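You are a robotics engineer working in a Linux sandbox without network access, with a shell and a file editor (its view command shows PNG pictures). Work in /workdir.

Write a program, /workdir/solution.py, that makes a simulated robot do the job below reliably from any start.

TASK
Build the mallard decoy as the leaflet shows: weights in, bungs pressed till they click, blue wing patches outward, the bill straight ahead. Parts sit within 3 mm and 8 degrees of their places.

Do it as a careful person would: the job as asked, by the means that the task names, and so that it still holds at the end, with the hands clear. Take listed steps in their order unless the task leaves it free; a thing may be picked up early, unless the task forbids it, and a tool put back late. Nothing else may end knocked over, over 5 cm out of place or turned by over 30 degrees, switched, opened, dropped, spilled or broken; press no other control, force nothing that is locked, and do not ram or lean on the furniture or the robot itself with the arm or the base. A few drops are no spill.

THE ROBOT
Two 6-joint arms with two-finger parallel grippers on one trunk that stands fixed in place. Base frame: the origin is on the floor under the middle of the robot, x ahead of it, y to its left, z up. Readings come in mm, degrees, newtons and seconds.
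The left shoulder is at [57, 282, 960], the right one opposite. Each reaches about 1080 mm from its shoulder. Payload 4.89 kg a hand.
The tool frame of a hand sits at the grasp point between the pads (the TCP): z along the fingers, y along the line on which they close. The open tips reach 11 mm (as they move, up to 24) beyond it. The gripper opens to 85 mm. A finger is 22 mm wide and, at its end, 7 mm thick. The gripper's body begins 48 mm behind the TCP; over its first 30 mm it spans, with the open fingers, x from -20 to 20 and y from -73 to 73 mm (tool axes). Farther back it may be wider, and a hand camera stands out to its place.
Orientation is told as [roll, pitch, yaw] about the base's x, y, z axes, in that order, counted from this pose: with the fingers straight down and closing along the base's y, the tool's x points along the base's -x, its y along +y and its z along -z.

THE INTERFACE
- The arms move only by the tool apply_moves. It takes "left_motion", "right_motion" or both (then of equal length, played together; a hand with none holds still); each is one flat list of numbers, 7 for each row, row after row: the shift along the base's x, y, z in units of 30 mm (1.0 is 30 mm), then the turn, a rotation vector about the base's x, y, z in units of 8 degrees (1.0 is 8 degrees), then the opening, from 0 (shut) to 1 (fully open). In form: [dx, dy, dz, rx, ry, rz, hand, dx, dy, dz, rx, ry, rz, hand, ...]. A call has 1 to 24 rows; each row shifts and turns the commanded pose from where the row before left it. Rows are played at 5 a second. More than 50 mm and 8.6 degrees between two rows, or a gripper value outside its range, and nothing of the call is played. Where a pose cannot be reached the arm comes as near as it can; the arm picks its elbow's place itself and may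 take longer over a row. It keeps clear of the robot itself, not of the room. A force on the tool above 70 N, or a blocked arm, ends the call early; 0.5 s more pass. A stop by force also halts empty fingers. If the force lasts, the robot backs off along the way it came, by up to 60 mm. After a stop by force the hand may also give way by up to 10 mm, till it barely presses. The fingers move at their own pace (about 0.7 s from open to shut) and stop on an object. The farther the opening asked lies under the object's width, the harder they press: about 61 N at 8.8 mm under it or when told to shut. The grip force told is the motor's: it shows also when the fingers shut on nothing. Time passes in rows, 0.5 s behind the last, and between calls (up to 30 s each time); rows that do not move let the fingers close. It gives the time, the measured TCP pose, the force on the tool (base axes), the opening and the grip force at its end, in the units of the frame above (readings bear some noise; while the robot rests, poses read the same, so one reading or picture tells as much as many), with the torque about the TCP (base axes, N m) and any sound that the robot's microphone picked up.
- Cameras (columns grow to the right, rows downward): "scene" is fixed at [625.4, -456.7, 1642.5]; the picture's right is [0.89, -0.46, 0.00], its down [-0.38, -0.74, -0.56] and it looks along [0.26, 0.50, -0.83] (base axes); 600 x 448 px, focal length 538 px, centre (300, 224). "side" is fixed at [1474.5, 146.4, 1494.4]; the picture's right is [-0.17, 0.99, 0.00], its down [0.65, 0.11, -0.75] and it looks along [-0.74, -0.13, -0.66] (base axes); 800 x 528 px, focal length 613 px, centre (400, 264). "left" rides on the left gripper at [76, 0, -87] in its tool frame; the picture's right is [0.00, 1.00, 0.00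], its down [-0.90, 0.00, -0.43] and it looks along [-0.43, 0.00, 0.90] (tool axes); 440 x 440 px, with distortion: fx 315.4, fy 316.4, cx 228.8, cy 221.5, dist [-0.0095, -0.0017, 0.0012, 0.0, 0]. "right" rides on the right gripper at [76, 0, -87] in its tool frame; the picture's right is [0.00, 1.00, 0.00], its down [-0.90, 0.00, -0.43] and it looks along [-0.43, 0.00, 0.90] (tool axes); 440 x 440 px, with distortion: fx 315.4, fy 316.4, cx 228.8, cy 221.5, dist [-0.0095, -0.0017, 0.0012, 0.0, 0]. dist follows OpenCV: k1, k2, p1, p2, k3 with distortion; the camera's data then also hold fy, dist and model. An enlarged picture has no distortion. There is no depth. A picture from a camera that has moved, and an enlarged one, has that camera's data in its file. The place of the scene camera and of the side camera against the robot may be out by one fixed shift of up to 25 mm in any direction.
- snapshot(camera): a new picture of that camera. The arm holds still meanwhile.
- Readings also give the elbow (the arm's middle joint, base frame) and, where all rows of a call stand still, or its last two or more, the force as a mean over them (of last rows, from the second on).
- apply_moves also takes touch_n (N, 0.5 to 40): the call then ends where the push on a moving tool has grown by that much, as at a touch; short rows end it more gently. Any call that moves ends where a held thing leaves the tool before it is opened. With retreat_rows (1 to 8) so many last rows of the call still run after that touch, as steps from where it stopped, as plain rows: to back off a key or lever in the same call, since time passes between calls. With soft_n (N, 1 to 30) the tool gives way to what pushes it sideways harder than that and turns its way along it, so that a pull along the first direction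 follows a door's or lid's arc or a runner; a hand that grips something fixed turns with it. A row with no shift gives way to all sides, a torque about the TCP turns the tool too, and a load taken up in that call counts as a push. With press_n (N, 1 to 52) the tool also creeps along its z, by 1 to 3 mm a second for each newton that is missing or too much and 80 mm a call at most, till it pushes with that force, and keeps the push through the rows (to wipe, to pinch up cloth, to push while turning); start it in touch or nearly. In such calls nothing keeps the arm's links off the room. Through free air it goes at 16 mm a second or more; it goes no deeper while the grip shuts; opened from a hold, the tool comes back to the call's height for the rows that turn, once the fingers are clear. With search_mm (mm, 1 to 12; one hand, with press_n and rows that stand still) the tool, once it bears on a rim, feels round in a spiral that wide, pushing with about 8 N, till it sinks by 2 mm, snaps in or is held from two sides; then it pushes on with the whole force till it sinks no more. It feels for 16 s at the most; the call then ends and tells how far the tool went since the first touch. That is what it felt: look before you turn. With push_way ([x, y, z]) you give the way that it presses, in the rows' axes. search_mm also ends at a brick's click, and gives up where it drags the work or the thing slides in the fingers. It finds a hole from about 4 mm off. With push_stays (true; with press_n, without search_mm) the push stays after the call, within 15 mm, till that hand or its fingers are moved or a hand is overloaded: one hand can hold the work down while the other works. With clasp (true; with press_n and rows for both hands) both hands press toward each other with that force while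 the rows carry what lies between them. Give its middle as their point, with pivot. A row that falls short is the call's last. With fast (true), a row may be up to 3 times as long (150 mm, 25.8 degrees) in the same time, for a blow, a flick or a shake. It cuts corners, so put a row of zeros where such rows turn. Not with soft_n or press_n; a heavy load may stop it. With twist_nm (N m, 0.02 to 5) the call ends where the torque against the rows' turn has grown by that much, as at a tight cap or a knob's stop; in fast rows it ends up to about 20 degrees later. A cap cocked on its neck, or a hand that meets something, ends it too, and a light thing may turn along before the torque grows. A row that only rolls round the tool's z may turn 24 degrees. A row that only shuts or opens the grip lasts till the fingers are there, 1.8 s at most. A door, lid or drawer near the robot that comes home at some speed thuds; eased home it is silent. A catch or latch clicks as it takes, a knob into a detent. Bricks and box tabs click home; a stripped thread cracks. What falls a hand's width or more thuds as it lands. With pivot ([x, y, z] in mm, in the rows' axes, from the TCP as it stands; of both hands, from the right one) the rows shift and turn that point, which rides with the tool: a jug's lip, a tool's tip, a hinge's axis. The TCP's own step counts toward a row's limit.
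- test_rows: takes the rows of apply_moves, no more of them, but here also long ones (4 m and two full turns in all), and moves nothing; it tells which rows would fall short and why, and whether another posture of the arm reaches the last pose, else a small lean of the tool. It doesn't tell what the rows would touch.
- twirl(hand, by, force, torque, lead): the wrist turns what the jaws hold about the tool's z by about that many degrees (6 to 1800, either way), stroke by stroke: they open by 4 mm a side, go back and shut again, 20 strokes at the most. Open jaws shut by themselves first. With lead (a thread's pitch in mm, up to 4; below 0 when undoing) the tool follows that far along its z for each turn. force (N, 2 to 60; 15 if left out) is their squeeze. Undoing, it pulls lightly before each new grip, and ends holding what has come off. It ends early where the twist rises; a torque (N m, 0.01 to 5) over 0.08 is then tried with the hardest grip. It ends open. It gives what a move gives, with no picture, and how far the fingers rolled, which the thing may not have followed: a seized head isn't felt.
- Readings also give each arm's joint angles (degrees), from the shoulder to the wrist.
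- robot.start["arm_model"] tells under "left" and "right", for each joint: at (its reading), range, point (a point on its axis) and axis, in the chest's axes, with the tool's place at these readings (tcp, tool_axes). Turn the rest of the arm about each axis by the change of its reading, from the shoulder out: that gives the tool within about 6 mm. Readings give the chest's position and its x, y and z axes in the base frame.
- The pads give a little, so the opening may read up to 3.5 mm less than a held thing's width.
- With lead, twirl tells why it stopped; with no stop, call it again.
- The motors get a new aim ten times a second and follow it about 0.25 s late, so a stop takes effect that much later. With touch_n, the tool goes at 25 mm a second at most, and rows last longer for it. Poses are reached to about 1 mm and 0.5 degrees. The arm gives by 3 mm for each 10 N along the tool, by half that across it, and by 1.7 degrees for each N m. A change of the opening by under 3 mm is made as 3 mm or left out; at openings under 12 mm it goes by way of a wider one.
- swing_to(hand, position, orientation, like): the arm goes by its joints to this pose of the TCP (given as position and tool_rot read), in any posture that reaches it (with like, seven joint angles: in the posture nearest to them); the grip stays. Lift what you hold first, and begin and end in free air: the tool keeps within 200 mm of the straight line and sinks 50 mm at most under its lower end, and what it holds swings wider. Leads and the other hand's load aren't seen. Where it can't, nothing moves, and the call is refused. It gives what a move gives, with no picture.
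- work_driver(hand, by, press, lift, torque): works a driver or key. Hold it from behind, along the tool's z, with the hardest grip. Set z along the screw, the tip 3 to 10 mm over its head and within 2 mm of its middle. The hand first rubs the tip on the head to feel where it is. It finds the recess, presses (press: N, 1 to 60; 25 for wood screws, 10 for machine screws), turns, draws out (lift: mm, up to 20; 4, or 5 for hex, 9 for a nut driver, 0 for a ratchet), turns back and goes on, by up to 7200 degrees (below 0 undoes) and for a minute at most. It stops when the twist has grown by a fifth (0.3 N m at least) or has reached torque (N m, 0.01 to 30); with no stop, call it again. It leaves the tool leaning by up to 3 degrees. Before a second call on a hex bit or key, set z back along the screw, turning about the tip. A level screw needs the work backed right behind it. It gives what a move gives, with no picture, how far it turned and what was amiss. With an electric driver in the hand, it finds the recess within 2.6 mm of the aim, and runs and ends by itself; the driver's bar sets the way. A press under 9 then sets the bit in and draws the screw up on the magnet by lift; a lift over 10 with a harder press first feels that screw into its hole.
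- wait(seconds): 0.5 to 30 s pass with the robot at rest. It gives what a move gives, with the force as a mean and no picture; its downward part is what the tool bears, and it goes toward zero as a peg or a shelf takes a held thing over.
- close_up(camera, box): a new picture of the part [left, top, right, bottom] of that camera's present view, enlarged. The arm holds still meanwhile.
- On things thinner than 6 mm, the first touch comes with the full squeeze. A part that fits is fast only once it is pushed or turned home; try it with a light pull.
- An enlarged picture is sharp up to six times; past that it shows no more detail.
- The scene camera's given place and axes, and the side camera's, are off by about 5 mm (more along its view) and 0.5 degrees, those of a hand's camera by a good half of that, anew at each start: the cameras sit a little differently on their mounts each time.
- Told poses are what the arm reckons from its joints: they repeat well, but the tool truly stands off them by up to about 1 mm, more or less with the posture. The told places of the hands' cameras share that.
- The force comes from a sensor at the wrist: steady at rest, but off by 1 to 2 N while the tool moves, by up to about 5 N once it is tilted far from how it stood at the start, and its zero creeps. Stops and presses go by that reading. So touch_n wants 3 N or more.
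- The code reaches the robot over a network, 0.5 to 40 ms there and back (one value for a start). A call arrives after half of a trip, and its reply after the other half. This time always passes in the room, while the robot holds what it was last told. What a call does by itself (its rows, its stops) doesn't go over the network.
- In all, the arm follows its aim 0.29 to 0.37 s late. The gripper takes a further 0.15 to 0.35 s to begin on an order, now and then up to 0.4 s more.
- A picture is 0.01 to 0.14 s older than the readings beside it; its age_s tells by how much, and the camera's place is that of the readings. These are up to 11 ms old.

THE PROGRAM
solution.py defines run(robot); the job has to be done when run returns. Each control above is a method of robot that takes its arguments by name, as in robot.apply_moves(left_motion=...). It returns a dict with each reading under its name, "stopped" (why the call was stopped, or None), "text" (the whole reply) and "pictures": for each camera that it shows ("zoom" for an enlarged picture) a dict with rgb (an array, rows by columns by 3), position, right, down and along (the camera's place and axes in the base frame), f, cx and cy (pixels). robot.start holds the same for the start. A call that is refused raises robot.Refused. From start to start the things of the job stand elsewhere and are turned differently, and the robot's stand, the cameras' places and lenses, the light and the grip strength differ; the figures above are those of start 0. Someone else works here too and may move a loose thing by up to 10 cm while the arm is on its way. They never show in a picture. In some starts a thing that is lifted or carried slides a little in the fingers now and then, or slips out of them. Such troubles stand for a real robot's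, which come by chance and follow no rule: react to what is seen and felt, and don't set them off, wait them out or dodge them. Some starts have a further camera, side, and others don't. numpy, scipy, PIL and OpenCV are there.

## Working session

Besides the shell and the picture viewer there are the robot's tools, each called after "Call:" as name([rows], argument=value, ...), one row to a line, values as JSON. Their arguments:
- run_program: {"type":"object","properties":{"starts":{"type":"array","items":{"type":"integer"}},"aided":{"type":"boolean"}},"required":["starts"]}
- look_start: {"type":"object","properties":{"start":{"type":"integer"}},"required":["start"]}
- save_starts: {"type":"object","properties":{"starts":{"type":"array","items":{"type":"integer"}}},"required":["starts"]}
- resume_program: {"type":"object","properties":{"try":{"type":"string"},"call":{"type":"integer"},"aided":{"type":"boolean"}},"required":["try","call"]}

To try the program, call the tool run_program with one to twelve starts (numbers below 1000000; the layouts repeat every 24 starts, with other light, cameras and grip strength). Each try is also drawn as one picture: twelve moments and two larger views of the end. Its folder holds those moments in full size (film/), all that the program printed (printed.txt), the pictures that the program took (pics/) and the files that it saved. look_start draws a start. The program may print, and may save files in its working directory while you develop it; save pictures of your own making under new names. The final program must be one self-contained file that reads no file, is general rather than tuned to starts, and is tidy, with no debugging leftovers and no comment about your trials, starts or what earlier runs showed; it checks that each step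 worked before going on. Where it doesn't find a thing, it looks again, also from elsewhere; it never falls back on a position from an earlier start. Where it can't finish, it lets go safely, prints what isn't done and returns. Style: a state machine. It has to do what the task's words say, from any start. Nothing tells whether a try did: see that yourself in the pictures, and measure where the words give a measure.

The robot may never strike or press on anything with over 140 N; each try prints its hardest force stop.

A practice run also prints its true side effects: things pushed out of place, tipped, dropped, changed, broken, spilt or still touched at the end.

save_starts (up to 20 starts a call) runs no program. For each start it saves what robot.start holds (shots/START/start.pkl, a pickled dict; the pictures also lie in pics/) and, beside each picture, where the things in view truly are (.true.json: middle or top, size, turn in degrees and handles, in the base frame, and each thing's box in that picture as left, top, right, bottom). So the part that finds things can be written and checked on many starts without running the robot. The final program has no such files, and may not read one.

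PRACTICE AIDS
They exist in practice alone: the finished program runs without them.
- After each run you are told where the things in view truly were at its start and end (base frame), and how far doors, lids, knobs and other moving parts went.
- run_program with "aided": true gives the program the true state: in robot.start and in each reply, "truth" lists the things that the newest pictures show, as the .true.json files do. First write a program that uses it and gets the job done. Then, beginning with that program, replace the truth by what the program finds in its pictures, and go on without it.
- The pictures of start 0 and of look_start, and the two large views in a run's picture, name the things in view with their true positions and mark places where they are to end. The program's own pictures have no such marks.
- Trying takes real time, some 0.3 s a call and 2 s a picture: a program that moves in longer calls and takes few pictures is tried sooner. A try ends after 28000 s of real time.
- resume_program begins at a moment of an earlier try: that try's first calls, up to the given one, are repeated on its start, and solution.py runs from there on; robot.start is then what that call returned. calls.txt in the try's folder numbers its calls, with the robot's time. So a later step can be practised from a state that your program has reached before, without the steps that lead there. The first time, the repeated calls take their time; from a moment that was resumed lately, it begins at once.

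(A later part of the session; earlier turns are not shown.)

```bash
cd /workdir && cat src/07_machine.py
```

```text
# ---------------------------------------------------------------------------------- the state machine

class State(Enum):
    CALIBRATE = auto()    # find how the hand cameras sit
    SURVEY = auto()       # look over the whole table
    PEER = auto()         # look for weights that have fallen into the bores
    PLAN = auto()         # choose what to do next
    EXAMINE = auto()      # find how a part lies, from close by
    SHOVE = auto()        # push or drag a part to where it can be gripped
    FETCH = auto()        # go over the part and measure it
    GRASP = auto()        # take it and lift it
    CARRY = auto()        # measure the part in the fingers and take it on its way
    HAND_OVER = auto()    # pass a part that lay the wrong way up to the other hand
    SET_DOWN = auto()     # put it on the table, to take it anew
    ALIGN = auto()        # measure the body and bring the part over its seat
    SEEK_BODY = auto()    # the body is not where it was
    SEAT = auto()         # lower the part, press it if it fits tightly, and let go
    CHECK = auto()        # measure the part that was let go
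    PRESS = auto()        # push a tight part home with the finger tips
    RECOVER = auto()      # after a mishap
    INSPECT = auto()      # look the finished decoy over
    FINISH = auto()       # take the hands clear
    GIVE_UP = auto()      # let go safely and tell what is not done
    END = auto()


MOST_VISITS = {State.SURVEY: 8, State.PLAN: 60, State.CARRY: 30}    # within one step; to other states 15
LIGHT_PUSH, PINCHED_PUSH, FIRM_PUSH = [12], [24, 32, 32], [12, 24, 32, 40, 46, 52, 52]
STATIONS = [[(760, 460, -15, 10), (830, 330, -10, 10), (830, 220, -75, -20), (860, 20, -60, -15)],
            [(770, 440, 0, 0), (860, 400, -8, 0), (860, 230, -18, 0), (860, 60, -30, 0)]]    # x, y, spin, lean


class Builder:
    """Each state is the method of its name, and returns the next state."""

    def __init__(self, robot):
        self.robot, self.world = robot, World()
        self.arms = [Arm(robot, "left"), Arm(robot, "right")]
        self.arm = self.arms[0]    # the arm at work
        self.step = STEPS[0]       # the step in hand, its part and the plan for it
        self.part = self.job = None
        self.pressed = set()       # the steps whose part has clicked or has had the full push
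        self.visits = Counter()

    def run(self, state=State.CALIBRATE):
        while state is not State.END:
            self.visits[len(self.world.seated), state] += 1
            if self.tries(state) > MOST_VISITS.get(state, 15):
                state = State.GIVE_UP
            note(f"== {state.name} {self.step.kind.name}", self)  # dev
            try:
                state = getattr(self, state.name.lower())()
            except Mishap:
                state = State.RECOVER
            except self.robot.Refused:
                note(traceback.format_exc())  # dev
                state = State.GIVE_UP

    def tries(self, state):
        return self.visits[len(self.world.seated), state]

    # ------------------------------------------------------------------ moves

    def go(self, arm, goal, opening=None):
        arm.move(*route(self.world, arm, goal), opening=opening, rest=2, pace=28 if arm.load else 40)
        distance, angle = apart(arm.pose, goal)
        if arm.stopped or distance > 5 or angle > 4:
            note(f"astray {distance:.1f} {angle:.1f} {arm.stopped} {arm.reply['text'][:600]}")  # dev
            self.arm = next((each for each in self.arms if each.load), arm)
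            raise Mishap

    def travel(self, arm, goal, opening=None):
        """Takes the other arm out of the way, and this one to the goal."""
        for other in self.arms:
            if other is not arm and apart(other.pose, other.parking)[0] > 20:
                self.go(other, other.parking)
        self.arm = arm
        self.go(arm, goal, None if arm.load else opening)

    def close_on(self, hold, part, *path):
        """Leads the open fingers round the part and shuts them; tells whether they hold it."""
        arm = hold.arm
        arm.move(*path, pace=10, touch_n=6, rest=2)
        note(f"at grasp: off {untwist(inv(path[-1]) @ arm.pose)} force {arm.force} {arm.stopped}")  # dev
        if apart(arm.pose, path[-1])[0] < 2.5:
            held = inv(arm.pose) @ part.pose
            arm.move(opening=0)
            note(f"shut: {arm.opening} of {hold.width:.1f} force {arm.force} {untwist(inv(path[-1]) @ arm.pose)}")  # dev
            if abs(arm.opening - hold.width) < 3.5:
                arm.load = Thing(part.kind, held)
                return True
            arm.move(opening=hold.width + PICK_SWEEP)
        return False

    def let_go(self):
        """Opens the fingers and takes them clear of the part."""
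        arm = self.arm
        self.part, arm.load = arm.carried(), None
        self.world.loose.append(self.part)
        arm.move(opening=arm.opening + RELEASE_SWEEP, rest=2)
        arm.move(*way_out(arm.pose), pace=15, rest=2)

    def weigh_load(self):
        arm, part = self.arm, self.arm.carried()
        return Planner(self.world, self.arms, self.step, part, part.pose, Hold(arm, inv(arm.load.pose), arm.opening))

    def set_aside(self):
        """Plans to be rid of the part in the fingers, however it may be held."""
        self.job = self.weigh_load().aside()
        return State.SET_DOWN if self.job.errand else State.GIVE_UP

    def over_seat(self, height):
        """The tool pose that holds the load over its seat, its underside at this height."""
        spin = heading(self.world.on_body(self.arm.carried().pose)) if self.arm.load.kind.is_round else 0
        return self.world.seat(self.step, height) @ turn(z=spin) @ inv(self.arm.load.pose)

    def load_height(self):
        return self.world.on_body(self.arm.carried().pose)[2, 3]

    def settle(self):
        """Tells whether a part that fits loosely is down on its seat.  One that has cocked in the
        fingers on its way is set straight and lowered again."""
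        arm, step = self.arm, self.step
        for _ in range(3):
            self.measure_load(self.look_at_seat(45))
            height = self.load_height()
            if height < step.let_go + 2.5 or height > step.meets - 1.5:
                return height < step.let_go + 2.5
            note(f"settle from {untwist(inv(self.world.body.pose @ step.seat(DECK)) @ arm.carried().pose)}")  # dev
            arm.move(self.over_seat(height + 1), pace=3, rest=2)
            arm.lower(height - step.let_go + 3)
        return False

    # ------------------------------------------------------------------ looks

    def look_around(self, thing, distance, count):
        """Takes a camera to one side of the thing after the other; yields the arm at each."""
        arms = [self.arm] if self.arm.load else self.arms
        options = [(*vantages(self.world, arm, thing, distance, count), arm) for arm in arms]
        cost, tools, arm = min(options, key=lambda option: option[0])
        note(f"look around {[round(o[0], 1) for o in options]}")  # dev
        for tool in tools if np.isfinite(cost) else []:
            self.travel(arm, tool, FULLY_OPEN)
            yield arm

    def look_at_seat(self, reach):
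        around_seat = moved(self.world.body.pose @ self.step.seat(DECK), circle(reach, 0))
        return self.arm.look(np.r_[around_seat, self.arm.carried().points()] if self.arm.load else around_seat)

    def measure_load(self, view):
        """Fits the held part, also where it has slid in the fingers; tells whether it could."""
        arm, part, best = self.arm, self.arm.carried(), Fit(None, -1)
        pivot = arm.pose @ shift(z=finger_tip(arm.opening) - 6)
        for doubt in ((0.5, 0.4, 0.5, 1, 1, 1.5), (3, 0.5, 3, 3, 10, 4), (6, 1, 6, 4, 25, 6)):
            if best.support < 0.85:
                fit = fit_outline([(view, part.kind.shape)], part.pose, doubt, pivot, self.world.blockers())
                best = fit if fit.support > best.support + 0.1 else best
                note(f"load {doubt[0]}: {fit.support:.2f} n {fit.count} {untwist(inv(pivot) @ fit.pose @ inv(part.pose) @ pivot)}")  # dev
        note("load", view=view, fit=(part.kind, best.pose, self.world.blockers()))  # dev
        if best.support > 0.42:
            arm.load.pose = inv(arm.pose) @ best.pose
        return best.support > 0.42

    def measure_body(self, view, doubt):
        """Fits the body; tells whether it is there.  A second look at little of it changes nothing."""
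        world, (shape, others) = self.world, self.world.landmarks()
        if self.arm.load:
            others.append((self.arm.load.kind.shape, self.arm.carried().pose))
        guess = shift(*world.body.pose[:3, 3]) @ turn(z=heading(world.body.pose))
        pivot = guess @ self.step.seat(DECK)
        fit = fit_outline([(view, shape)], guess, np.array([1, 1, 0.4, 0, 0, 0.5]) * doubt, pivot, others)
        note(f"body {doubt}: {fit.support:.2f} n {fit.count} {untwist(inv(pivot) @ fit.pose @ inv(guess) @ pivot)} z {fit.pose[2, 3]:.1f}", view=view, fit=(BODY, fit.pose, others))  # dev
        if fit.count < 45:
            return doubt < 2
        if fit.support > 0.5:
            world.body.pose = fit.pose
            world.level(fit.pose[2, 3])
        return fit.support > 0.5

    def measure_seated(self, view, step, heights, *without):
        """The best fit for a part that should be on its seat at one of these heights."""
        doubt = (0.7, 0.7, 1.5, 1, 1, 0) if step.kind.is_round else (1, 1, 1.5, 1, 1, 3)
        best, others = Fit(None), self.world.blockers(*without)
        for height in heights:
            fit = fit_outline([(view, step.kind.shape)], self.world.body.pose @ step.seat(height), doubt, None, others)
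            best = fit if fit.count > 10 and fit.support > best.support + 0.06 else best
        if best.count:  # dev
            note(f"seated: {best.support:.2f} n {best.count} {untwist(inv(self.world.body.pose @ step.seat()) @ best.pose)}", view=view, fit=(step.kind, best.pose, others))  # dev
        return best

    # ------------------------------------------------------------------ states

    def calibrate(self):
        for arm in self.arms:
            if not arm.calibrate():
                arm.move(shift(x=120, z=max(1130 - arm.pose[2, 3], 0)) @ arm.pose)
                arm.calibrate()
        return State.SURVEY

    def survey(self):
        world, views, again = self.world, [], self.world.body is not None
        if self.tries(State.SURVEY) % 3 == 0:
            world.loose, world.phantoms = [], []
        for stations in STATIONS[::1 if self.tries(State.SURVEY) % 2 else -1]:
            may_lie = again or bool(views)
            for arm, (x, y, spin, lean) in product(sorted(self.arms, key=lambda arm: arm is not self.arm), stations):
                camera = shift(x, arm.side * y, BENCH_HEIGHT + 450) @ turn(y=-lean, z=arm.side * spin) @ SQUARE_ON
                self.travel(arm, camera @ inv(arm.mount), FULLY_OPEN)
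                views.append(arm.look())
                note("survey", view=views[-1])  # dev
            if take_stock(world, views, may_lie):
                break
        compare(self)  # dev
        if not (world.body and world.body.is_sure):
            return State.SURVEY
        return State.PEER if again and self.step.kind is WEIGHT else State.PLAN

    def peer(self):
        world = self.world
        for step in world.open_steps():
            if step.kind is WEIGHT:
                mouth = Thing(BUNG, world.body.pose @ step.seat(DECK))
                for arm in self.look_around(mouth, 230, 1):
                    self.step, view = step, arm.look(mouth.points(), margin=70)
                    if self.measure_body(view, 3) and shows_weight(world, view, step):
                        world.seated[step] = step.seat()
        return State.PLAN

    def plan(self):
        world, steps = self.world, self.world.open_steps()
        if not steps:
            return State.INSPECT
        self.step = steps[0]
        steps = [step for step in steps if step.kind is self.step.kind]
        parts = [part for part in world.loose if part.kind is self.step.kind]
        if not world.body.is_sure or len(parts) < len(steps):
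            return State.SURVEY
        for self.part in parts:
            if not self.part.is_sure:
                return State.EXAMINE
        for step, self.part in product(steps, parts):
            where = world.on_body(self.part.pose)
            home = step in self.pressed or not step.tight or not step.clicks and where[2, 3] < step.home + 1
            if step.is_met(where) and home:
                world.loose.remove(self.part)
                world.seated[step] = where
                return State.PLAN
            if step.tight and step.is_begun(where):
                self.step = step
                return State.PRESS
        options = [(plan_pick(world, self.arms, self.step, part), part) for part in parts]
        options = [(plan, part) for plan, part in options if plan.errand]
        if not options:
            self.job = plan_shove(world, self.arms, self.step, self.part)
            return State.SHOVE if self.job.errand else State.SURVEY
        on_deck = [(plan, part) for plan, part in options if part.middle()[2] > world.table + DECK]
        self.job, self.part = min(on_deck or options, key=lambda option: option[0].cost)
        self.part.pose = self.job.start
        note(f"plan {self.job.hold.arm.name} {self.job.errand} cost {self.job.cost:.1f} part {untwist(self.part.pose)} grip {untwist(self.job.hold.grip @ inv(FINGERS_DOWN))}")  # dev
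        return State.FETCH

    def examine(self):
        world, part, wide_views, close_views = self.world, self.part, [], []
        for arm in self.look_around(part, 230, 3):
            wide_views.append(arm.look())
            note("examine wide", view=wide_views[-1])  # dev
            close_views.append(arm.look(part.points(), margin=22))
            note("examine close", view=close_views[-1])  # dev
        if not (wide_views and identify(world, part, wide_views, close_views)):
            world.loose.remove(part)
            world.phantoms.append(part)
        compare(self, part)  # dev
        return State.PLAN

    def shove(self):
        job, arm, part = self.job, self.job.hold.arm, self.part
        start, way = job.start @ job.hold.grip, job.goal @ inv(job.start)
        self.travel(arm, shift(z=APPROACH) @ start, 0)
        if arm.move(shift(z=7) @ start, pace=10, touch_n=6):
            if arm.lower(14 if job.errand is Errand.DRAG else 7, force=4):
                arm.move(rest=3, **arm.bearing(6))
                arm.move(way @ arm.pose, pace=3, **arm.bearing(6))
            else:
                arm.move(way @ arm.pose, pace=5, touch_n=8)
            gone = (arm.pose - start)[:2, 3]
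            note(f"{job.errand} from {start[:3, 3]} to {arm.pose[:3, 3]} force {arm.force} {arm.stopped}")  # dev
            part.pose = shift(*gone - SHOVE_LOSS * unit(gone)) @ part.pose
        arm.move(shift(z=APPROACH) @ arm.pose, pace=10)
        part.is_sure = False
        return State.PLAN

    def fetch(self):
        hold, part = self.job.hold, self.part
        self.travel(hold.arm, way_out(part.pose @ hold.grip)[1], hold.width + PICK_SWEEP)
        view, others = hold.arm.look(part.points(), margin=14), self.world.blockers(part)
        doubt = (5, 5, 1.5, 0.2, 0.2, 0 if part.kind.is_round and tilt(part.pose) < 10 else 5)
        fit = fit_outline([(view, part.kind.shape)], part.pose, doubt, shift(*part.middle()), others)
        note(f"fetch: {fit.support:.2f} n {fit.count} {untwist(inv(part.pose) @ fit.pose)}", view=view, fit=(part.kind, fit.pose, others))  # dev
        if fit.support < 0.5:
            self.world.missed.append(part.pose @ hold.grip)
            part.is_sure = False
            return State.PLAN
        distance, angle = apart(part.pose, fit.pose)
        part.pose = fit.pose
        return State.PLAN if distance > 5 or angle > 5 else State.GRASP

    def grasp(self):
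        arm, part, tool = self.arm, self.part, self.part.pose @ self.job.hold.grip
        if self.close_on(self.job.hold, part, *way_out(tool)[::-1], tool):
            self.world.loose.remove(part)
            arm.move(shift(z=APPROACH) @ arm.pose, pace=15, rest=2)
            return State.CARRY
        arm.move(*way_out(arm.pose), pace=15)
        self.world.missed.append(tool)
        part.is_sure = False
        return State.PLAN

    def carry(self):
        arm, step = self.arm, self.step
        if not any(self.measure_load(arm.look(arm.carried().points(), margin)) for margin in (8, 30)):
            return self.set_aside()
        self.job = self.weigh_load().best()
        note(f"carry {self.job.errand} cost {self.job.cost:.1f}")  # dev
        if self.job.errand is not Errand.SEAT:
            return State[self.job.errand.name] if self.job.errand else State.GIVE_UP
        over = shift(z=step.meets - step.let_go + 35) @ self.job.goal @ self.job.hold.grip
        self.travel(arm, seat_vantage(self.world, arm, self.world.body.pose @ step.seat(DECK), over))
        return State.ALIGN

    def hand_over(self):
        giver, hold, taker = self.arm, self.job.taker, self.job.taker.arm
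        meeting, planned = self.job.goal @ self.job.hold.grip, giver.load.pose
        self.travel(giver, meeting @ shift(z=-STAND_OFF))
        self.go(taker, self.job.goal @ hold.grip @ shift(z=-STAND_OFF), hold.width + PICK_SWEEP)
        giver.move(meeting, pace=15, rest=2)
        measured = self.measure_load(giver.look(giver.carried().points()))
        distance, angle = apart(planned, giver.load.pose)
        if not measured or distance > 2 or angle > 4:
            giver.move(giver.pose @ shift(z=-STAND_OFF), pace=15)
            return State.CARRY
        part, views = giver.carried(), []
        for way in (STAND_OFF - 10, 35):
            taker.move(part.pose @ hold.grip @ shift(z=-way), pace=15, rest=2)
            views.append(taker.look(part.points()))
            note("taker", view=views[-1])  # dev
        in_the_way = [(hand_shape(round(giver.opening)), giver.pose)]
        fit = polished(views, part.kind.shape, part, (1.5, 1.5, 1.5, 1, 1, 1), in_the_way)
        note(f"taker sees {fit.support:.2f} n {fit.count} {untwist(inv(part.pose) @ fit.pose)}", view=views[-1], fit=(part.kind, fit.pose, []))  # dev
        part.pose = fit.pose if fit.support > 0.45 else part.pose
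        tool = part.pose @ hold.grip
        if self.close_on(hold, part, tool @ shift(z=-30), tool):
            self.arm, giver.load = taker, None
            giver.move(opening=giver.opening + RELEASE_SWEEP, rest=2)
        for arm in sorted(self.arms, key=lambda arm: arm is self.arm):
            arm.move(arm.pose @ shift(z=-STAND_OFF), pace=15, rest=2)
        return State.CARRY

    def set_down(self):
        arm, goal, planned = self.arm, self.job.goal, self.arm.load.pose
        self.travel(arm, shift(z=35) @ goal @ inv(planned))
        measured = self.measure_load(arm.look(arm.carried().points()))
        distance, angle = apart(planned, arm.load.pose)
        if measured and (distance > 3 or angle > 5):
            return State.CARRY
        if measured:
            arm.move(shift(z=12) @ goal @ inv(arm.load.pose), pace=15, rest=2)
        arm.lower(arm.carried().points()[:, 2].min() - self.world.table + (4 if measured else 15), force=4)
        note(f"set down: {arm.stopped} {untwist(arm.carried().pose)}")  # dev
        self.let_go()
        where = self.part.pose
        self.part.is_sure = measured and tilt(where) < 4 and abs(where[2, 3] - self.world.table) < 4
        if self.part.is_sure:
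            self.part.pose = shift(*where[:2, 3], self.world.table) @ turn(z=heading(where))
        return State.PLAN

    def align(self):
        arm, height, planned = self.arm, self.step.meets + 7, self.arm.load.pose
        for doubt in (4, 1, 1, 1):
            view = arm.look() if doubt > 1 else self.look_at_seat(45)
            measured = self.measure_load(view)
            distance, angle = apart(planned, arm.load.pose)
            if not measured or distance > 3 or angle > 5:
                break
            if not self.measure_body(view, doubt):
                return State.SEEK_BODY
            distance, angle = apart(arm.pose, self.over_seat(height))
            note(f"align off {distance:.2f} {angle:.2f}")  # dev
            if distance < 1.5 and angle < 2:
                return State.SEAT
            arm.move(self.over_seat(height + 20 * (distance > 35)), self.over_seat(height), pace=15, rest=2)
        arm.move(shift(z=25) @ arm.pose, pace=15, rest=2)
        return State.CARRY

    def seek_body(self):
        views = []
        for arm in self.look_around(self.world.body, 400, 3):
            views.append(arm.look())
            views[-1].in_the_way.append((arm.load.kind.shape, arm.carried().pose))
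            note("seek", view=views[-1])  # dev
        return State.CARRY if views and find_body(self.world, views) else self.set_aside()

    def seat(self):
        arm, step, clicks = self.arm, self.step, self.arm.clicks
        arm.move(self.over_seat(step.meets + 3), rest=2)
        note(f"over: {untwist(inv(self.world.body.pose @ step.seat(DECK)) @ arm.carried().pose)}")  # dev
        arm.lower(self.load_height() - step.let_go + 2.5)
        note(f"seat: {arm.stopped} height {self.load_height() - DECK:.2f} want {step.let_go - DECK:.1f} F {arm.force}")  # dev
        if self.load_height() > step.let_go + 1.2:
            arm.press(LIGHT_PUSH)
        if self.load_height() > step.meets - 0.7:
            arm.feel_for_hole()
        if step.tight:
            entered = self.load_height() < step.meets - 0.7
            if entered:
                arm.press(PINCHED_PUSH, np.inf if step.clicks else self.load_height() - step.home)
        else:
            entered = self.settle()
        note(f"seated at {untwist(inv(self.world.body.pose @ step.seat(DECK)) @ arm.carried().pose)}")  # dev
        if not entered:
            arm.move(shift(z=step.meets + 30 - self.load_height()) @ arm.pose, pace=10)
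            return State.CARRY
        self.pressed -= {step}
        if arm.clicks > clicks:
            self.pressed.add(step)
        self.let_go()
        return State.CHECK

    def check(self):
        world, step, part, view = self.world, self.step, self.part, self.look_at_seat(70)
        part.is_sure = False
        if not self.measure_body(view, 1.5):
            return State.SURVEY
        if step.kind is RING:
            dowel = self.measure_seated(view, DOWEL_STEP, [DOWEL_STEP.home], DOWEL_STEP)
            if dowel.support > 0.6:
                world.seated[DOWEL_STEP] = world.on_body(dowel.pose)
        sunk = step.kind is WEIGHT
        fit = self.measure_seated(view, step, [step.let_go] if sunk else np.arange(step.home, step.meets, 4), part)
        if fit.support > (0.75 if sunk else 0.5):
            part.pose, part.is_sure = fit.pose, True
        elif sunk:
            world.loose.remove(part)
            if not shows_weight(world, view, step):
                return State.PEER
            world.seated[step] = step.seat()
        return State.PLAN

    def press(self):
        world, step, part = self.world, self.step, self.part
        top, height = shift(z=part.kind.shape.points[:, 2].max()), world.on_body(part.pose)[2, 3]
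        hold = plan_touch(self.arms, (world.body.pose @ step.seat(step.let_go) @ top, world.relief(part)))
        if not hold:
            return State.GIVE_UP
        arm, grip = hold.arm, top @ hold.grip
        self.travel(arm, world.body.pose @ step.seat(height + 35) @ grip, 0)
        if not self.measure_body(self.look_at_seat(70), 3):
            return State.SURVEY
        arm.move(world.body.pose @ step.seat(height + 5) @ grip, pace=15, rest=2)
        arm.lower(height - step.home + 8)
        arm.press(FIRM_PUSH)
        part.pose = world.body.pose @ step.seat(world.on_body(arm.pose @ inv(grip))[2, 3])
        note(f"pressed to {untwist(inv(world.body.pose @ step.seat(DECK)) @ arm.pose @ inv(grip))}")  # dev
        self.pressed.add(step)
        arm.move(shift(z=APPROACH) @ arm.pose, opening=40, pace=15, rest=2)
        return State.CHECK

    def recover(self):
        arm = self.arm
        arm.move(shift(z=APPROACH) @ arm.pose, pace=15, rest=2)
        return State.CARRY if arm.load else State.SURVEY

    def inspect(self):
        world, verdicts = self.world, {step: [] for step in STEPS if not step.kind.is_round}
        for arm in self.look_around(world.body, 380, 2):
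            view = arm.look(world.body.points(), margin=40)
            if not self.measure_body(view, 2):
                return State.SURVEY
            for step, met in verdicts.items():
                fit = self.measure_seated(view, step, [step.home], step)
                met.append(fit.support > 0.45 and step.is_met(world.on_body(fit.pose)))
        amiss = [step for step, met in verdicts.items() if met and not any(met)]
        for step in amiss:
            world.loose.append(Thing(step.kind, world.body.pose @ world.seated.pop(step), is_sure=False))
        return State.PLAN if amiss else State.FINISH

    def finish(self):
        self.travel(self.arm, self.arm.parking)
        print("The decoy is built.")
        return State.END

    def give_up(self):
        with suppress(Mishap, self.robot.Refused):
            if self.arm.load and self.set_aside() is State.SET_DOWN:
                self.set_down()
            if self.arm.load:
                self.arm.lower(self.arm.carried().points()[:, 2].min() - self.world.table + 5, force=4)
                self.let_go()
        with suppress(Mishap, self.robot.Refused):
            self.travel(self.arm, self.arm.parking)
        print("Not done:", ", ".join(step.kind.name for step in self.world.open_steps()) or "the last inspection")
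        return State.END


def run(robot):
    Builder(robot).run()
```

```bash
cd /workdir && cat src/01_geometry.py src/02b_job.py src/05_arm.py
```

```text
"""Builds the mallard decoy.

A state machine takes the parts in the leaflet's order.  Things are found by their colours and
measured by fitting their outlines to the pictures of the hand cameras.  Every grasp is chosen so
that the arm reaches both the part and its seat without touching anything else.

Lengths are in mm, angles in degrees, forces in N; poses are 4 x 4 matrices.
"""
from collections import Counter
from contextlib import suppress
from dataclasses import dataclass
from enum import Enum, auto
from functools import lru_cache
from itertools import product

import cv2
import numpy as np
from numpy.linalg import inv, norm
from numpy.polynomial.polynomial import polyval
from scipy.interpolate import CubicSpline
from scipy.spatial import ConvexHull
from scipy.spatial.transform import Rotation


# ---------------------------------------------------------------------------------- poses

def pose(rotation, position=(0, 0, 0)):
    result = np.eye(4)
    result[:3, :3], result[:3, 3] = rotation, position
    return result


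def shift(x=0.0, y=0.0, z=0.0):
    return pose(np.eye(3), (x, y, z))


def turn(x=0.0, y=0.0, z=0.0):
    """Turns about x, then about y, then about z."""
    return pose(Rotation.from_euler("xyz", (x, y, z), degrees=True).as_matrix())


def twist(values):
    """The pose for a shift and a rotation vector."""
    return pose(Rotation.from_rotvec(values[3:], degrees=True).as_matrix(), values[:3])


def untwist(frame):
    return np.r_[frame[:3, 3], Rotation.from_matrix(frame[:3, :3]).as_rotvec(degrees=True)]


def moved(frame, points):
    """Points in a frame, or in each of a stack of frames, as seen from outside."""
    offset = frame[:3, 3] if frame.ndim == 2 else frame[..., None, :3, 3]
    return np.asarray(points, float) @ np.swapaxes(frame[..., :3, :3], -1, -2) + offset


def mean_pose(frames):
    frames = np.array(frames)
    return pose(Rotation.from_matrix(frames[:, :3, :3]).mean().as_matrix(), frames[:, :3, 3].mean(0))


def apart(a, b):
    """The distance and the angle between two poses."""
    step = untwist(inv(a) @ b)
    return norm(step[:3]), norm(step[3:])


def heading(frame):
    return np.degrees(np.arctan2(frame[1, 0], frame[0, 0]))


def tilt(frame):
    return np.degrees(np.arccos(np.clip(frame[..., 2, 2], -1, 1)))


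def spins(count):
    return np.array([turn(z=angle) for angle in np.arange(count) * 360 / count])


def unit(vectors):
    return vectors / (norm(vectors, axis=-1, keepdims=True) + 1e-12)


def vectors(x, y, z):
    return np.stack(np.broadcast_arrays(x, y, z), -1).astype(float)


def excess(value, limit, scale):
    """A cost that sets in at the limit."""
    return (np.maximum(value - limit, 0) / scale) ** 2


UP, FINGERS_DOWN = np.array([0.0, 0.0, 1.0]), turn(y=180)


# ---------------------------------------------------------------------------------- the job

@dataclass(eq=False)
class Kind:
    """A kind of thing and, for a part, how it is held."""
    name: str
    shape: Shape
    is_round: bool = False
    width: float = 0.0          # between the pads
    pinch: tuple = (0, 0, 0)    # the point between the pads
    floor: float = 0.0          # the fingers stay above this height
    skew: float = 0.0           # the pads close along y turned by this angle
    shallower: tuple = (0,)     # where room is short, the fingers may stay higher by so much
    is_reversible: bool = False


BODY = Kind("body", body_shape())
LEAFLET = Kind("leaflet", leaflet_shape())
BLOCK = Kind("dowel block", block_shape())
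WEIGHT = Kind("weight", weight_shape(), True, 17.6, (0, 0, 25), 17, is_reversible=True)
BUNG = Kind("bung", bung_shape(), True, 24, (0, 0, 14.5), 10.5)
TAIL = Kind("tail", tail_shape(), False, 50, (-2.5, 0, 7.5), 2)
LEFT_WING = Kind("left wing", wing_shape(1), False, 41.2, (-4, 0, 8.8), 2, 1.3)
RIGHT_WING = Kind("right wing", wing_shape(-1), False, 41.2, (-4, 0, 8.8), 2, -1.3)
DOWEL = Kind("dowel", dowel_shape(), True, 12, (0, 0, 42), 32, is_reversible=True)
RING = Kind("ring", ring_shape(), True, 41, (0, 0, 5.5), 1.8, is_reversible=True)
HEAD = Kind("head", head_shape(), False, 44.4, (8.5, 0, 35), 22, 0, (0, 4, 8))


def end_over_end(kind):
    return shift(*2 * kind.shape.middle) @ turn(y=180)


@dataclass(eq=False)
class Step:
    """A part and its seat on the body; the heights are those of the part's underside."""
    kind: Kind
    place: tuple
    meets: float        # here it meets the rim or the peg
    let_go: float       # here the fingers let go of it
    home: float         # here it ends
    tight: bool = False
    clicks: bool = False
    on_dowel: bool = False

    def seat(self, height=None):
        return shift(*self.place, self.home if height is None else height)

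    def is_met(self, where):
        """Tells whether a part with this pose on the body sits as it should."""
        off = inv(self.seat()) @ where
        middle = self.kind.shape.middle
        angle = tilt(off) if self.kind.is_round else norm(untwist(off)[3:])
        return norm(moved(off, middle) - middle) < 2.4 and angle < 5

    def is_begun(self, where):
        """Tells whether a part with this pose on the body stands straight in the mouth of its bore."""
        return norm(where[:2, 3] - self.place) < 2.5 and where[2, 3] < self.meets - 1 and tilt(where) < 7


STEPS = ([Step(WEIGHT, bore, DECK, DECK - 12, DECK - 41) for bore in BORES]
         + [Step(BUNG, bore, DECK, DECK - 9, DECK - 9, tight=True, clicks=True) for bore in BORES]
         + [Step(TAIL, (TAIL_X, 0), DECK + 10, DECK, DECK),
            Step(LEFT_WING, BORES[0], DECK + 10, DECK, DECK),
            Step(RIGHT_WING, BORES[1], DECK + 10, DECK, DECK),
            Step(DOWEL, (NECK_X, 0), DECK, DECK - 22, DECK - 22, tight=True),
            Step(RING, (NECK_X, 0), DECK + 28, DECK, DECK, on_dowel=True),
            Step(HEAD, (NECK_X, 0), DECK + 28, DECK + 9, DECK + 9, on_dowel=True)])
DOWEL_STEP = next(step for step in STEPS if step.kind is DOWEL)


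@lru_cache(maxsize=None)
def assembly(steps):
    """The body's shape with the parts of these steps in their seats."""
    solids, lines = list(BODY.shape.solids), list(BODY.shape.lines)
    for step in steps:
        solids += [moved(step.seat(), solid) for solid in step.kind.shape.solids]
        lines += [moved(step.seat(), line) for line in step.kind.shape.lines]
    return Shape(solids, lines, slack=0.3, spacing=20)


@dataclass(eq=False)
class Thing:
    kind: Kind
    pose: np.ndarray
    is_sure: bool = True    # else it has to be examined before it is taken

    def points(self):
        return moved(self.pose, self.kind.shape.points)

    def middle(self):
        return moved(self.pose, self.kind.shape.middle)


# ---------------------------------------------------------------------------------- the arms

SHOULDER = np.array([60.0, 420.0, 960.0])
SIDESTEP, UPPER_ARM, FOREARM, WRIST, HAND = 134.0, 425.0, 392.0, 100.0, 242.0
STRETCH = 814.5
JOINT_RANGE = np.array([(-165, -85, 5, -55, 15, -170), (165, 105, 155, 262, 165, 170)])
FULLY_OPEN = 85.0
DOWN, SIX_WAYS = [0, 0, -1], np.r_[np.eye(3), -np.eye(3)]


class Mishap(Exception):
    """A part has slipped out of the fingers, or an arm did not get where it was sent."""


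class Arm:
    """One arm: its kinematics, its last readings and its camera."""

    def __init__(self, robot, name):
        self.robot, self.name, self.side = robot, name, 1 if name == "left" else -1
        self.shoulder = SHOULDER * (1, self.side, 1)
        self.lens = robot.start["pictures"][name]
        self.told_mount = self.mount = NOMINAL_MOUNT
        self.parking = shift(450, 450 * self.side, 1080) @ FINGERS_DOWN
        self.load = None    # the part in the fingers, posed in the tool frame
        self.clicks = 0
        self.unloaded = 0.0    # the upward force that was read before the last touch
        self.read(robot.start)
        self.order = min(self.opening, FULLY_OPEN)

    def read(self, reply):
        self.reply = reply  # dev
        self.stopped = reply["stopped"]
        self.clicks += any(line.startswith("heard") and ("snap" in line or "click" in line)
                           for line in reply["text"].splitlines())
        self.pose = shift(*reply[f"{self.name}_position"]) @ turn(*reply[f"{self.name}_tool_rot"]) @ FINGERS_DOWN
        self.opening = reply[f"{self.name}_grip_width"]
        self.force = np.array(reply[f"{self.name}_ft_force"])
        if self.load and (self.opening < 4 or "left the tool" in (self.stopped or "")):
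            self.load = None
            raise Mishap

    def wrist(self, tools):
        """For tool poses: the wrist's middle, the shoulder's swing and the wrist's two cross axes."""
        middle = tools[..., :3, 3] - HAND * tools[..., :3, 2]
        x, y, _ = np.moveaxis(middle - self.shoulder, -1, 0)
        swing = np.arctan2(y, x) + self.side * np.arcsin(SIDESTEP / np.maximum(np.hypot(x, y), SIDESTEP))
        aside = vectors(-np.sin(swing), np.cos(swing), 0)
        return middle, swing, aside, unit(np.cross(tools[..., :3, 2], aside))

    def joints(self, tools):
        """The six joint angles for tool poses, and how far the two long links have to stretch."""
        x, y, z, _ = np.moveaxis(tools[..., :3, :], -1, 0)
        middle, swing, aside, link = self.wrist(tools)
        ahead, end = np.cross(aside, UP), middle - WRIST * link - self.shoulder
        out, high = np.sum(end * ahead, -1), end[..., 2]
        stretch = np.hypot(out, high)
        bend = (stretch ** 2 - UPPER_ARM ** 2 - FOREARM ** 2) / (2 * UPPER_ARM * FOREARM)
        elbow = np.arccos(np.clip(bend, -1, 1))
        lift = np.arctan2(out, high) - np.arctan2(FOREARM * np.sin(elbow), UPPER_ARM + FOREARM * np.cos(elbow))
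        nod = lift + elbow + np.pi / 2 - np.arctan2(np.sum(link * ahead, -1), link[..., 2])
        lean = np.pi / 2 + self.side * np.arcsin(np.clip(np.sum(z * aside, -1), -1, 1))
        roll = -self.side * np.arctan2(np.sum(y * link, -1), -np.sum(x * link, -1))
        return np.degrees(np.stack([-self.side * swing, lift, elbow, nod, lean, roll], -1)), stretch

    def links(self, tools):
        """Points along the middle of the wrist and the forearm."""
        middle, _, aside, link = self.wrist(tools)
        corner = middle - WRIST * link
        end = corner + self.side * SIDESTEP * aside
        back = unit(self.shoulder - end)
        return np.stack([middle, (middle + corner) / 2, corner, (corner + end) / 2, end]
                        + [end + back * length for length in (60, 120, 180)], -2)

    def tool_at(self, joints):
        swing, lift, elbow, nod, lean, roll = joints
        return (shift(*self.shoulder) @ turn(z=-self.side * swing) @ shift(y=-self.side * SIDESTEP)
                @ turn(y=lift) @ shift(z=UPPER_ARM) @ turn(y=elbow) @ shift(z=FOREARM)
                @ turn(y=-nod) @ shift(x=WRIST) @ turn(x=self.side * (lean - 90)) @ FINGERS_DOWN
                @ turn(z=-self.side * roll) @ shift(z=HAND))

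    def strain(self, tools):
        """A cost that grows toward the limits of the arm and is infinite beyond them."""
        joints, stretch = self.joints(tools)
        inside = np.all((joints > JOINT_RANGE[0]) & (joints < JOINT_RANGE[1]), -1) & (stretch < STRETCH)
        cost = excess(stretch, STRETCH - 35, 22) + excess(stretch, STRETCH - 6, 2)
        return np.where(inside, cost + excess(np.abs(joints[..., 5]), 150, 15), np.inf)

    def on_raster(self, goal):
        """The arm goes by whole millimetres and half degrees; this is the nearest such goal."""
        way = np.rint(goal[:3, 3] - self.pose[:3, 3])
        spin = twist(np.r_[0, 0, 0, np.rint(2 * untwist(goal @ inv(self.pose))[3:]) / 2])
        return pose((spin @ self.pose)[:3, :3], self.pose[:3, 3] + way)

    def move(self, *poses, opening=None, rest=1, pace=40.0, **guard):
        """Moves on straight lines through the poses; tells whether it got to the end."""
        self.order = self.order if opening is None else float(np.clip(opening, 0, FULLY_OPEN))
        steps, last = [], self.pose
        for goal in map(self.on_raster, poses):
            step = np.r_[goal[:3, 3] - last[:3, 3], untwist(goal @ inv(last))[3:]]
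            count = int(max(norm(step[:3]) / pace, norm(step[3:]) / 8)) + 1
            steps += [step / count / (30, 30, 30, 8, 8, 8)] * count
            last = goal
        rows = [[*step, self.order / FULLY_OPEN] for step in steps + [np.zeros(6)] * rest]
        for first in range(0, len(rows), 24):
            motion = np.ravel(rows[first:first + 24]).tolist()
            self.read(self.robot.apply_moves(**{f"{self.name}_motion": motion}, **guard))
            if self.stopped:
                return False
        return True

    def lower(self, depth, force=6):
        """Goes gently down; tells whether it touched something."""
        self.unloaded = self.force[2]
        return not self.move(shift(z=-depth) @ self.pose, pace=3, touch_n=force, rest=0)

    def press(self, forces, depth=np.inf):
        """Pushes down with one force after the other, giving way to the sides, till the tool is that
        deep or has followed up a click; then eases off."""
        clicks, floor = self.clicks, self.pose[2, 3] - depth
        for force in forces:
            clicked = self.clicks > clicks
            self.move(rest=6, press_n=force, push_way=DOWN, soft_n=1.5)
            note(f"press {force}: F {self.force} z {self.pose[2, 3]:.1f} above floor {self.pose[2, 3] - floor:.1f} {self.stopped}")  # dev
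            if clicked or self.stopped or self.pose[2, 3] < floor:
                break
        self.ease()

    def feel_for_hole(self):
        self.move(rest=4, press_n=12, push_way=DOWN, search_mm=3)
        note(f"search: F {self.force} {self.stopped} {[l for l in self.reply['text'].splitlines() if not l.startswith(('left', 'right', 'chest', 'time'))]}")  # dev
        self.ease()

    def bearing(self, force):
        """What makes a move bear down lightly, with this force, on what was last touched."""
        return {"press_n": float(np.clip(self.unloaded + force, 1, force + 7)), "push_way": DOWN}

    def ease(self):
        self.move(rest=8, soft_n=1.5, **self.bearing(3))

    def picture(self, box):
        reply = self.robot.close_up(camera=self.name, box=[int(round(edge)) for edge in box])
        picture = reply["pictures"]["zoom"]
        axes = np.transpose([picture["right"], picture["down"], picture["along"]])
        return picture, pose(Rotation.from_matrix(axes).as_matrix(), picture["position"])

    def box_around(self, points):
        """The square of the camera's picture that holds the points."""
        lens, size = self.lens, len(self.lens["rgb"])
        local = moved(inv(self.pose @ self.mount), points)
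        pixels = local[:, :2] / np.maximum(local[:, 2:], 1) * lens["f"] + (lens["cx"], lens["cy"])
        low, high = np.clip(pixels.min(0), 0, size), np.clip(pixels.max(0), 0, size)
        half = np.clip((high - low).max() / 2, size / 10, size / 2)
        middle = np.clip((low + high) / 2, half, size - half)
        return [*(middle - half), *(middle + half)]

    def look(self, points=None, margin=8.0):
        """A view of the points, enlarged as far as they allow, or of all that the camera sees."""
        size = len(self.lens["rgb"])
        box = [0, 0, size, size]
        if points is not None:
            box = self.box_around(np.concatenate([points + step for step in margin * SIX_WAYS]))
        picture, told = self.picture(box)
        self.pose = mean_pose([self.pose, told @ inv(self.told_mount)])
        return View(picture, self.pose @ self.mount, [(hand_shape(round(self.opening)), self.pose)])

    def foresee(self, tool):
        """A view that tells what the camera would have in sight with the tool in this pose."""
        in_the_way = [(hand_shape(round(self.opening)), tool), (self.load.kind.shape, tool @ self.load.pose)]
        return View(self.lens, tool @ self.mount, in_the_way)

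    def carried(self):
        return Thing(self.load.kind, self.pose @ self.load.pose)

    def points(self, opening=0):
        """The hand and its load, or the empty hand opened at least so far, in the tool frame."""
        if self.load:
            return np.r_[hand_points(self.opening), self.load.points()]
        return hand_points(max(self.opening, self.order, opening))

    def calibrate(self):
        """Finds how the camera truly sits on the gripper, from the finger pads in its pictures."""
        pictures, mounts = [], []
        for opening, sides in ((10, [0]), (42, [-1, 1]), (FULLY_OPEN, [-1, 1])):
            self.move(opening=opening, rest=3)
            for side in sides:
                middle = np.array([0, side * (self.opening / 2 + 3), finger_tip(self.opening) - 14])
                picture, told = self.picture(self.box_around(moved(self.pose, middle + 28 * SIX_WAYS)))
                pictures.append((picture, pads_shape(self.opening)))
                mounts.append(inv(self.pose) @ told)
        self.told_mount = mean_pose(mounts)
        sights = [(View(picture, self.told_mount), pads) for picture, pads in pictures]
        guesses = [shift(*self.told_mount[:3, 2] * depth) for depth in (0, -7, 7, -14, 14)]
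        fit = max((fit_outline(sights, guess, (3, 3, 3, 0.15, 0.15, 0.15), self.told_mount) for guess in guesses),
                  key=lambda fit: fit.support)
        self.mount = inv(fit.pose) @ self.told_mount if fit.support > 0.6 else self.told_mount
        note(f"calibrated {fit.support:.2f} {untwist(inv(self.told_mount) @ self.mount)}")  # dev
        return fit.support > 0.8
```

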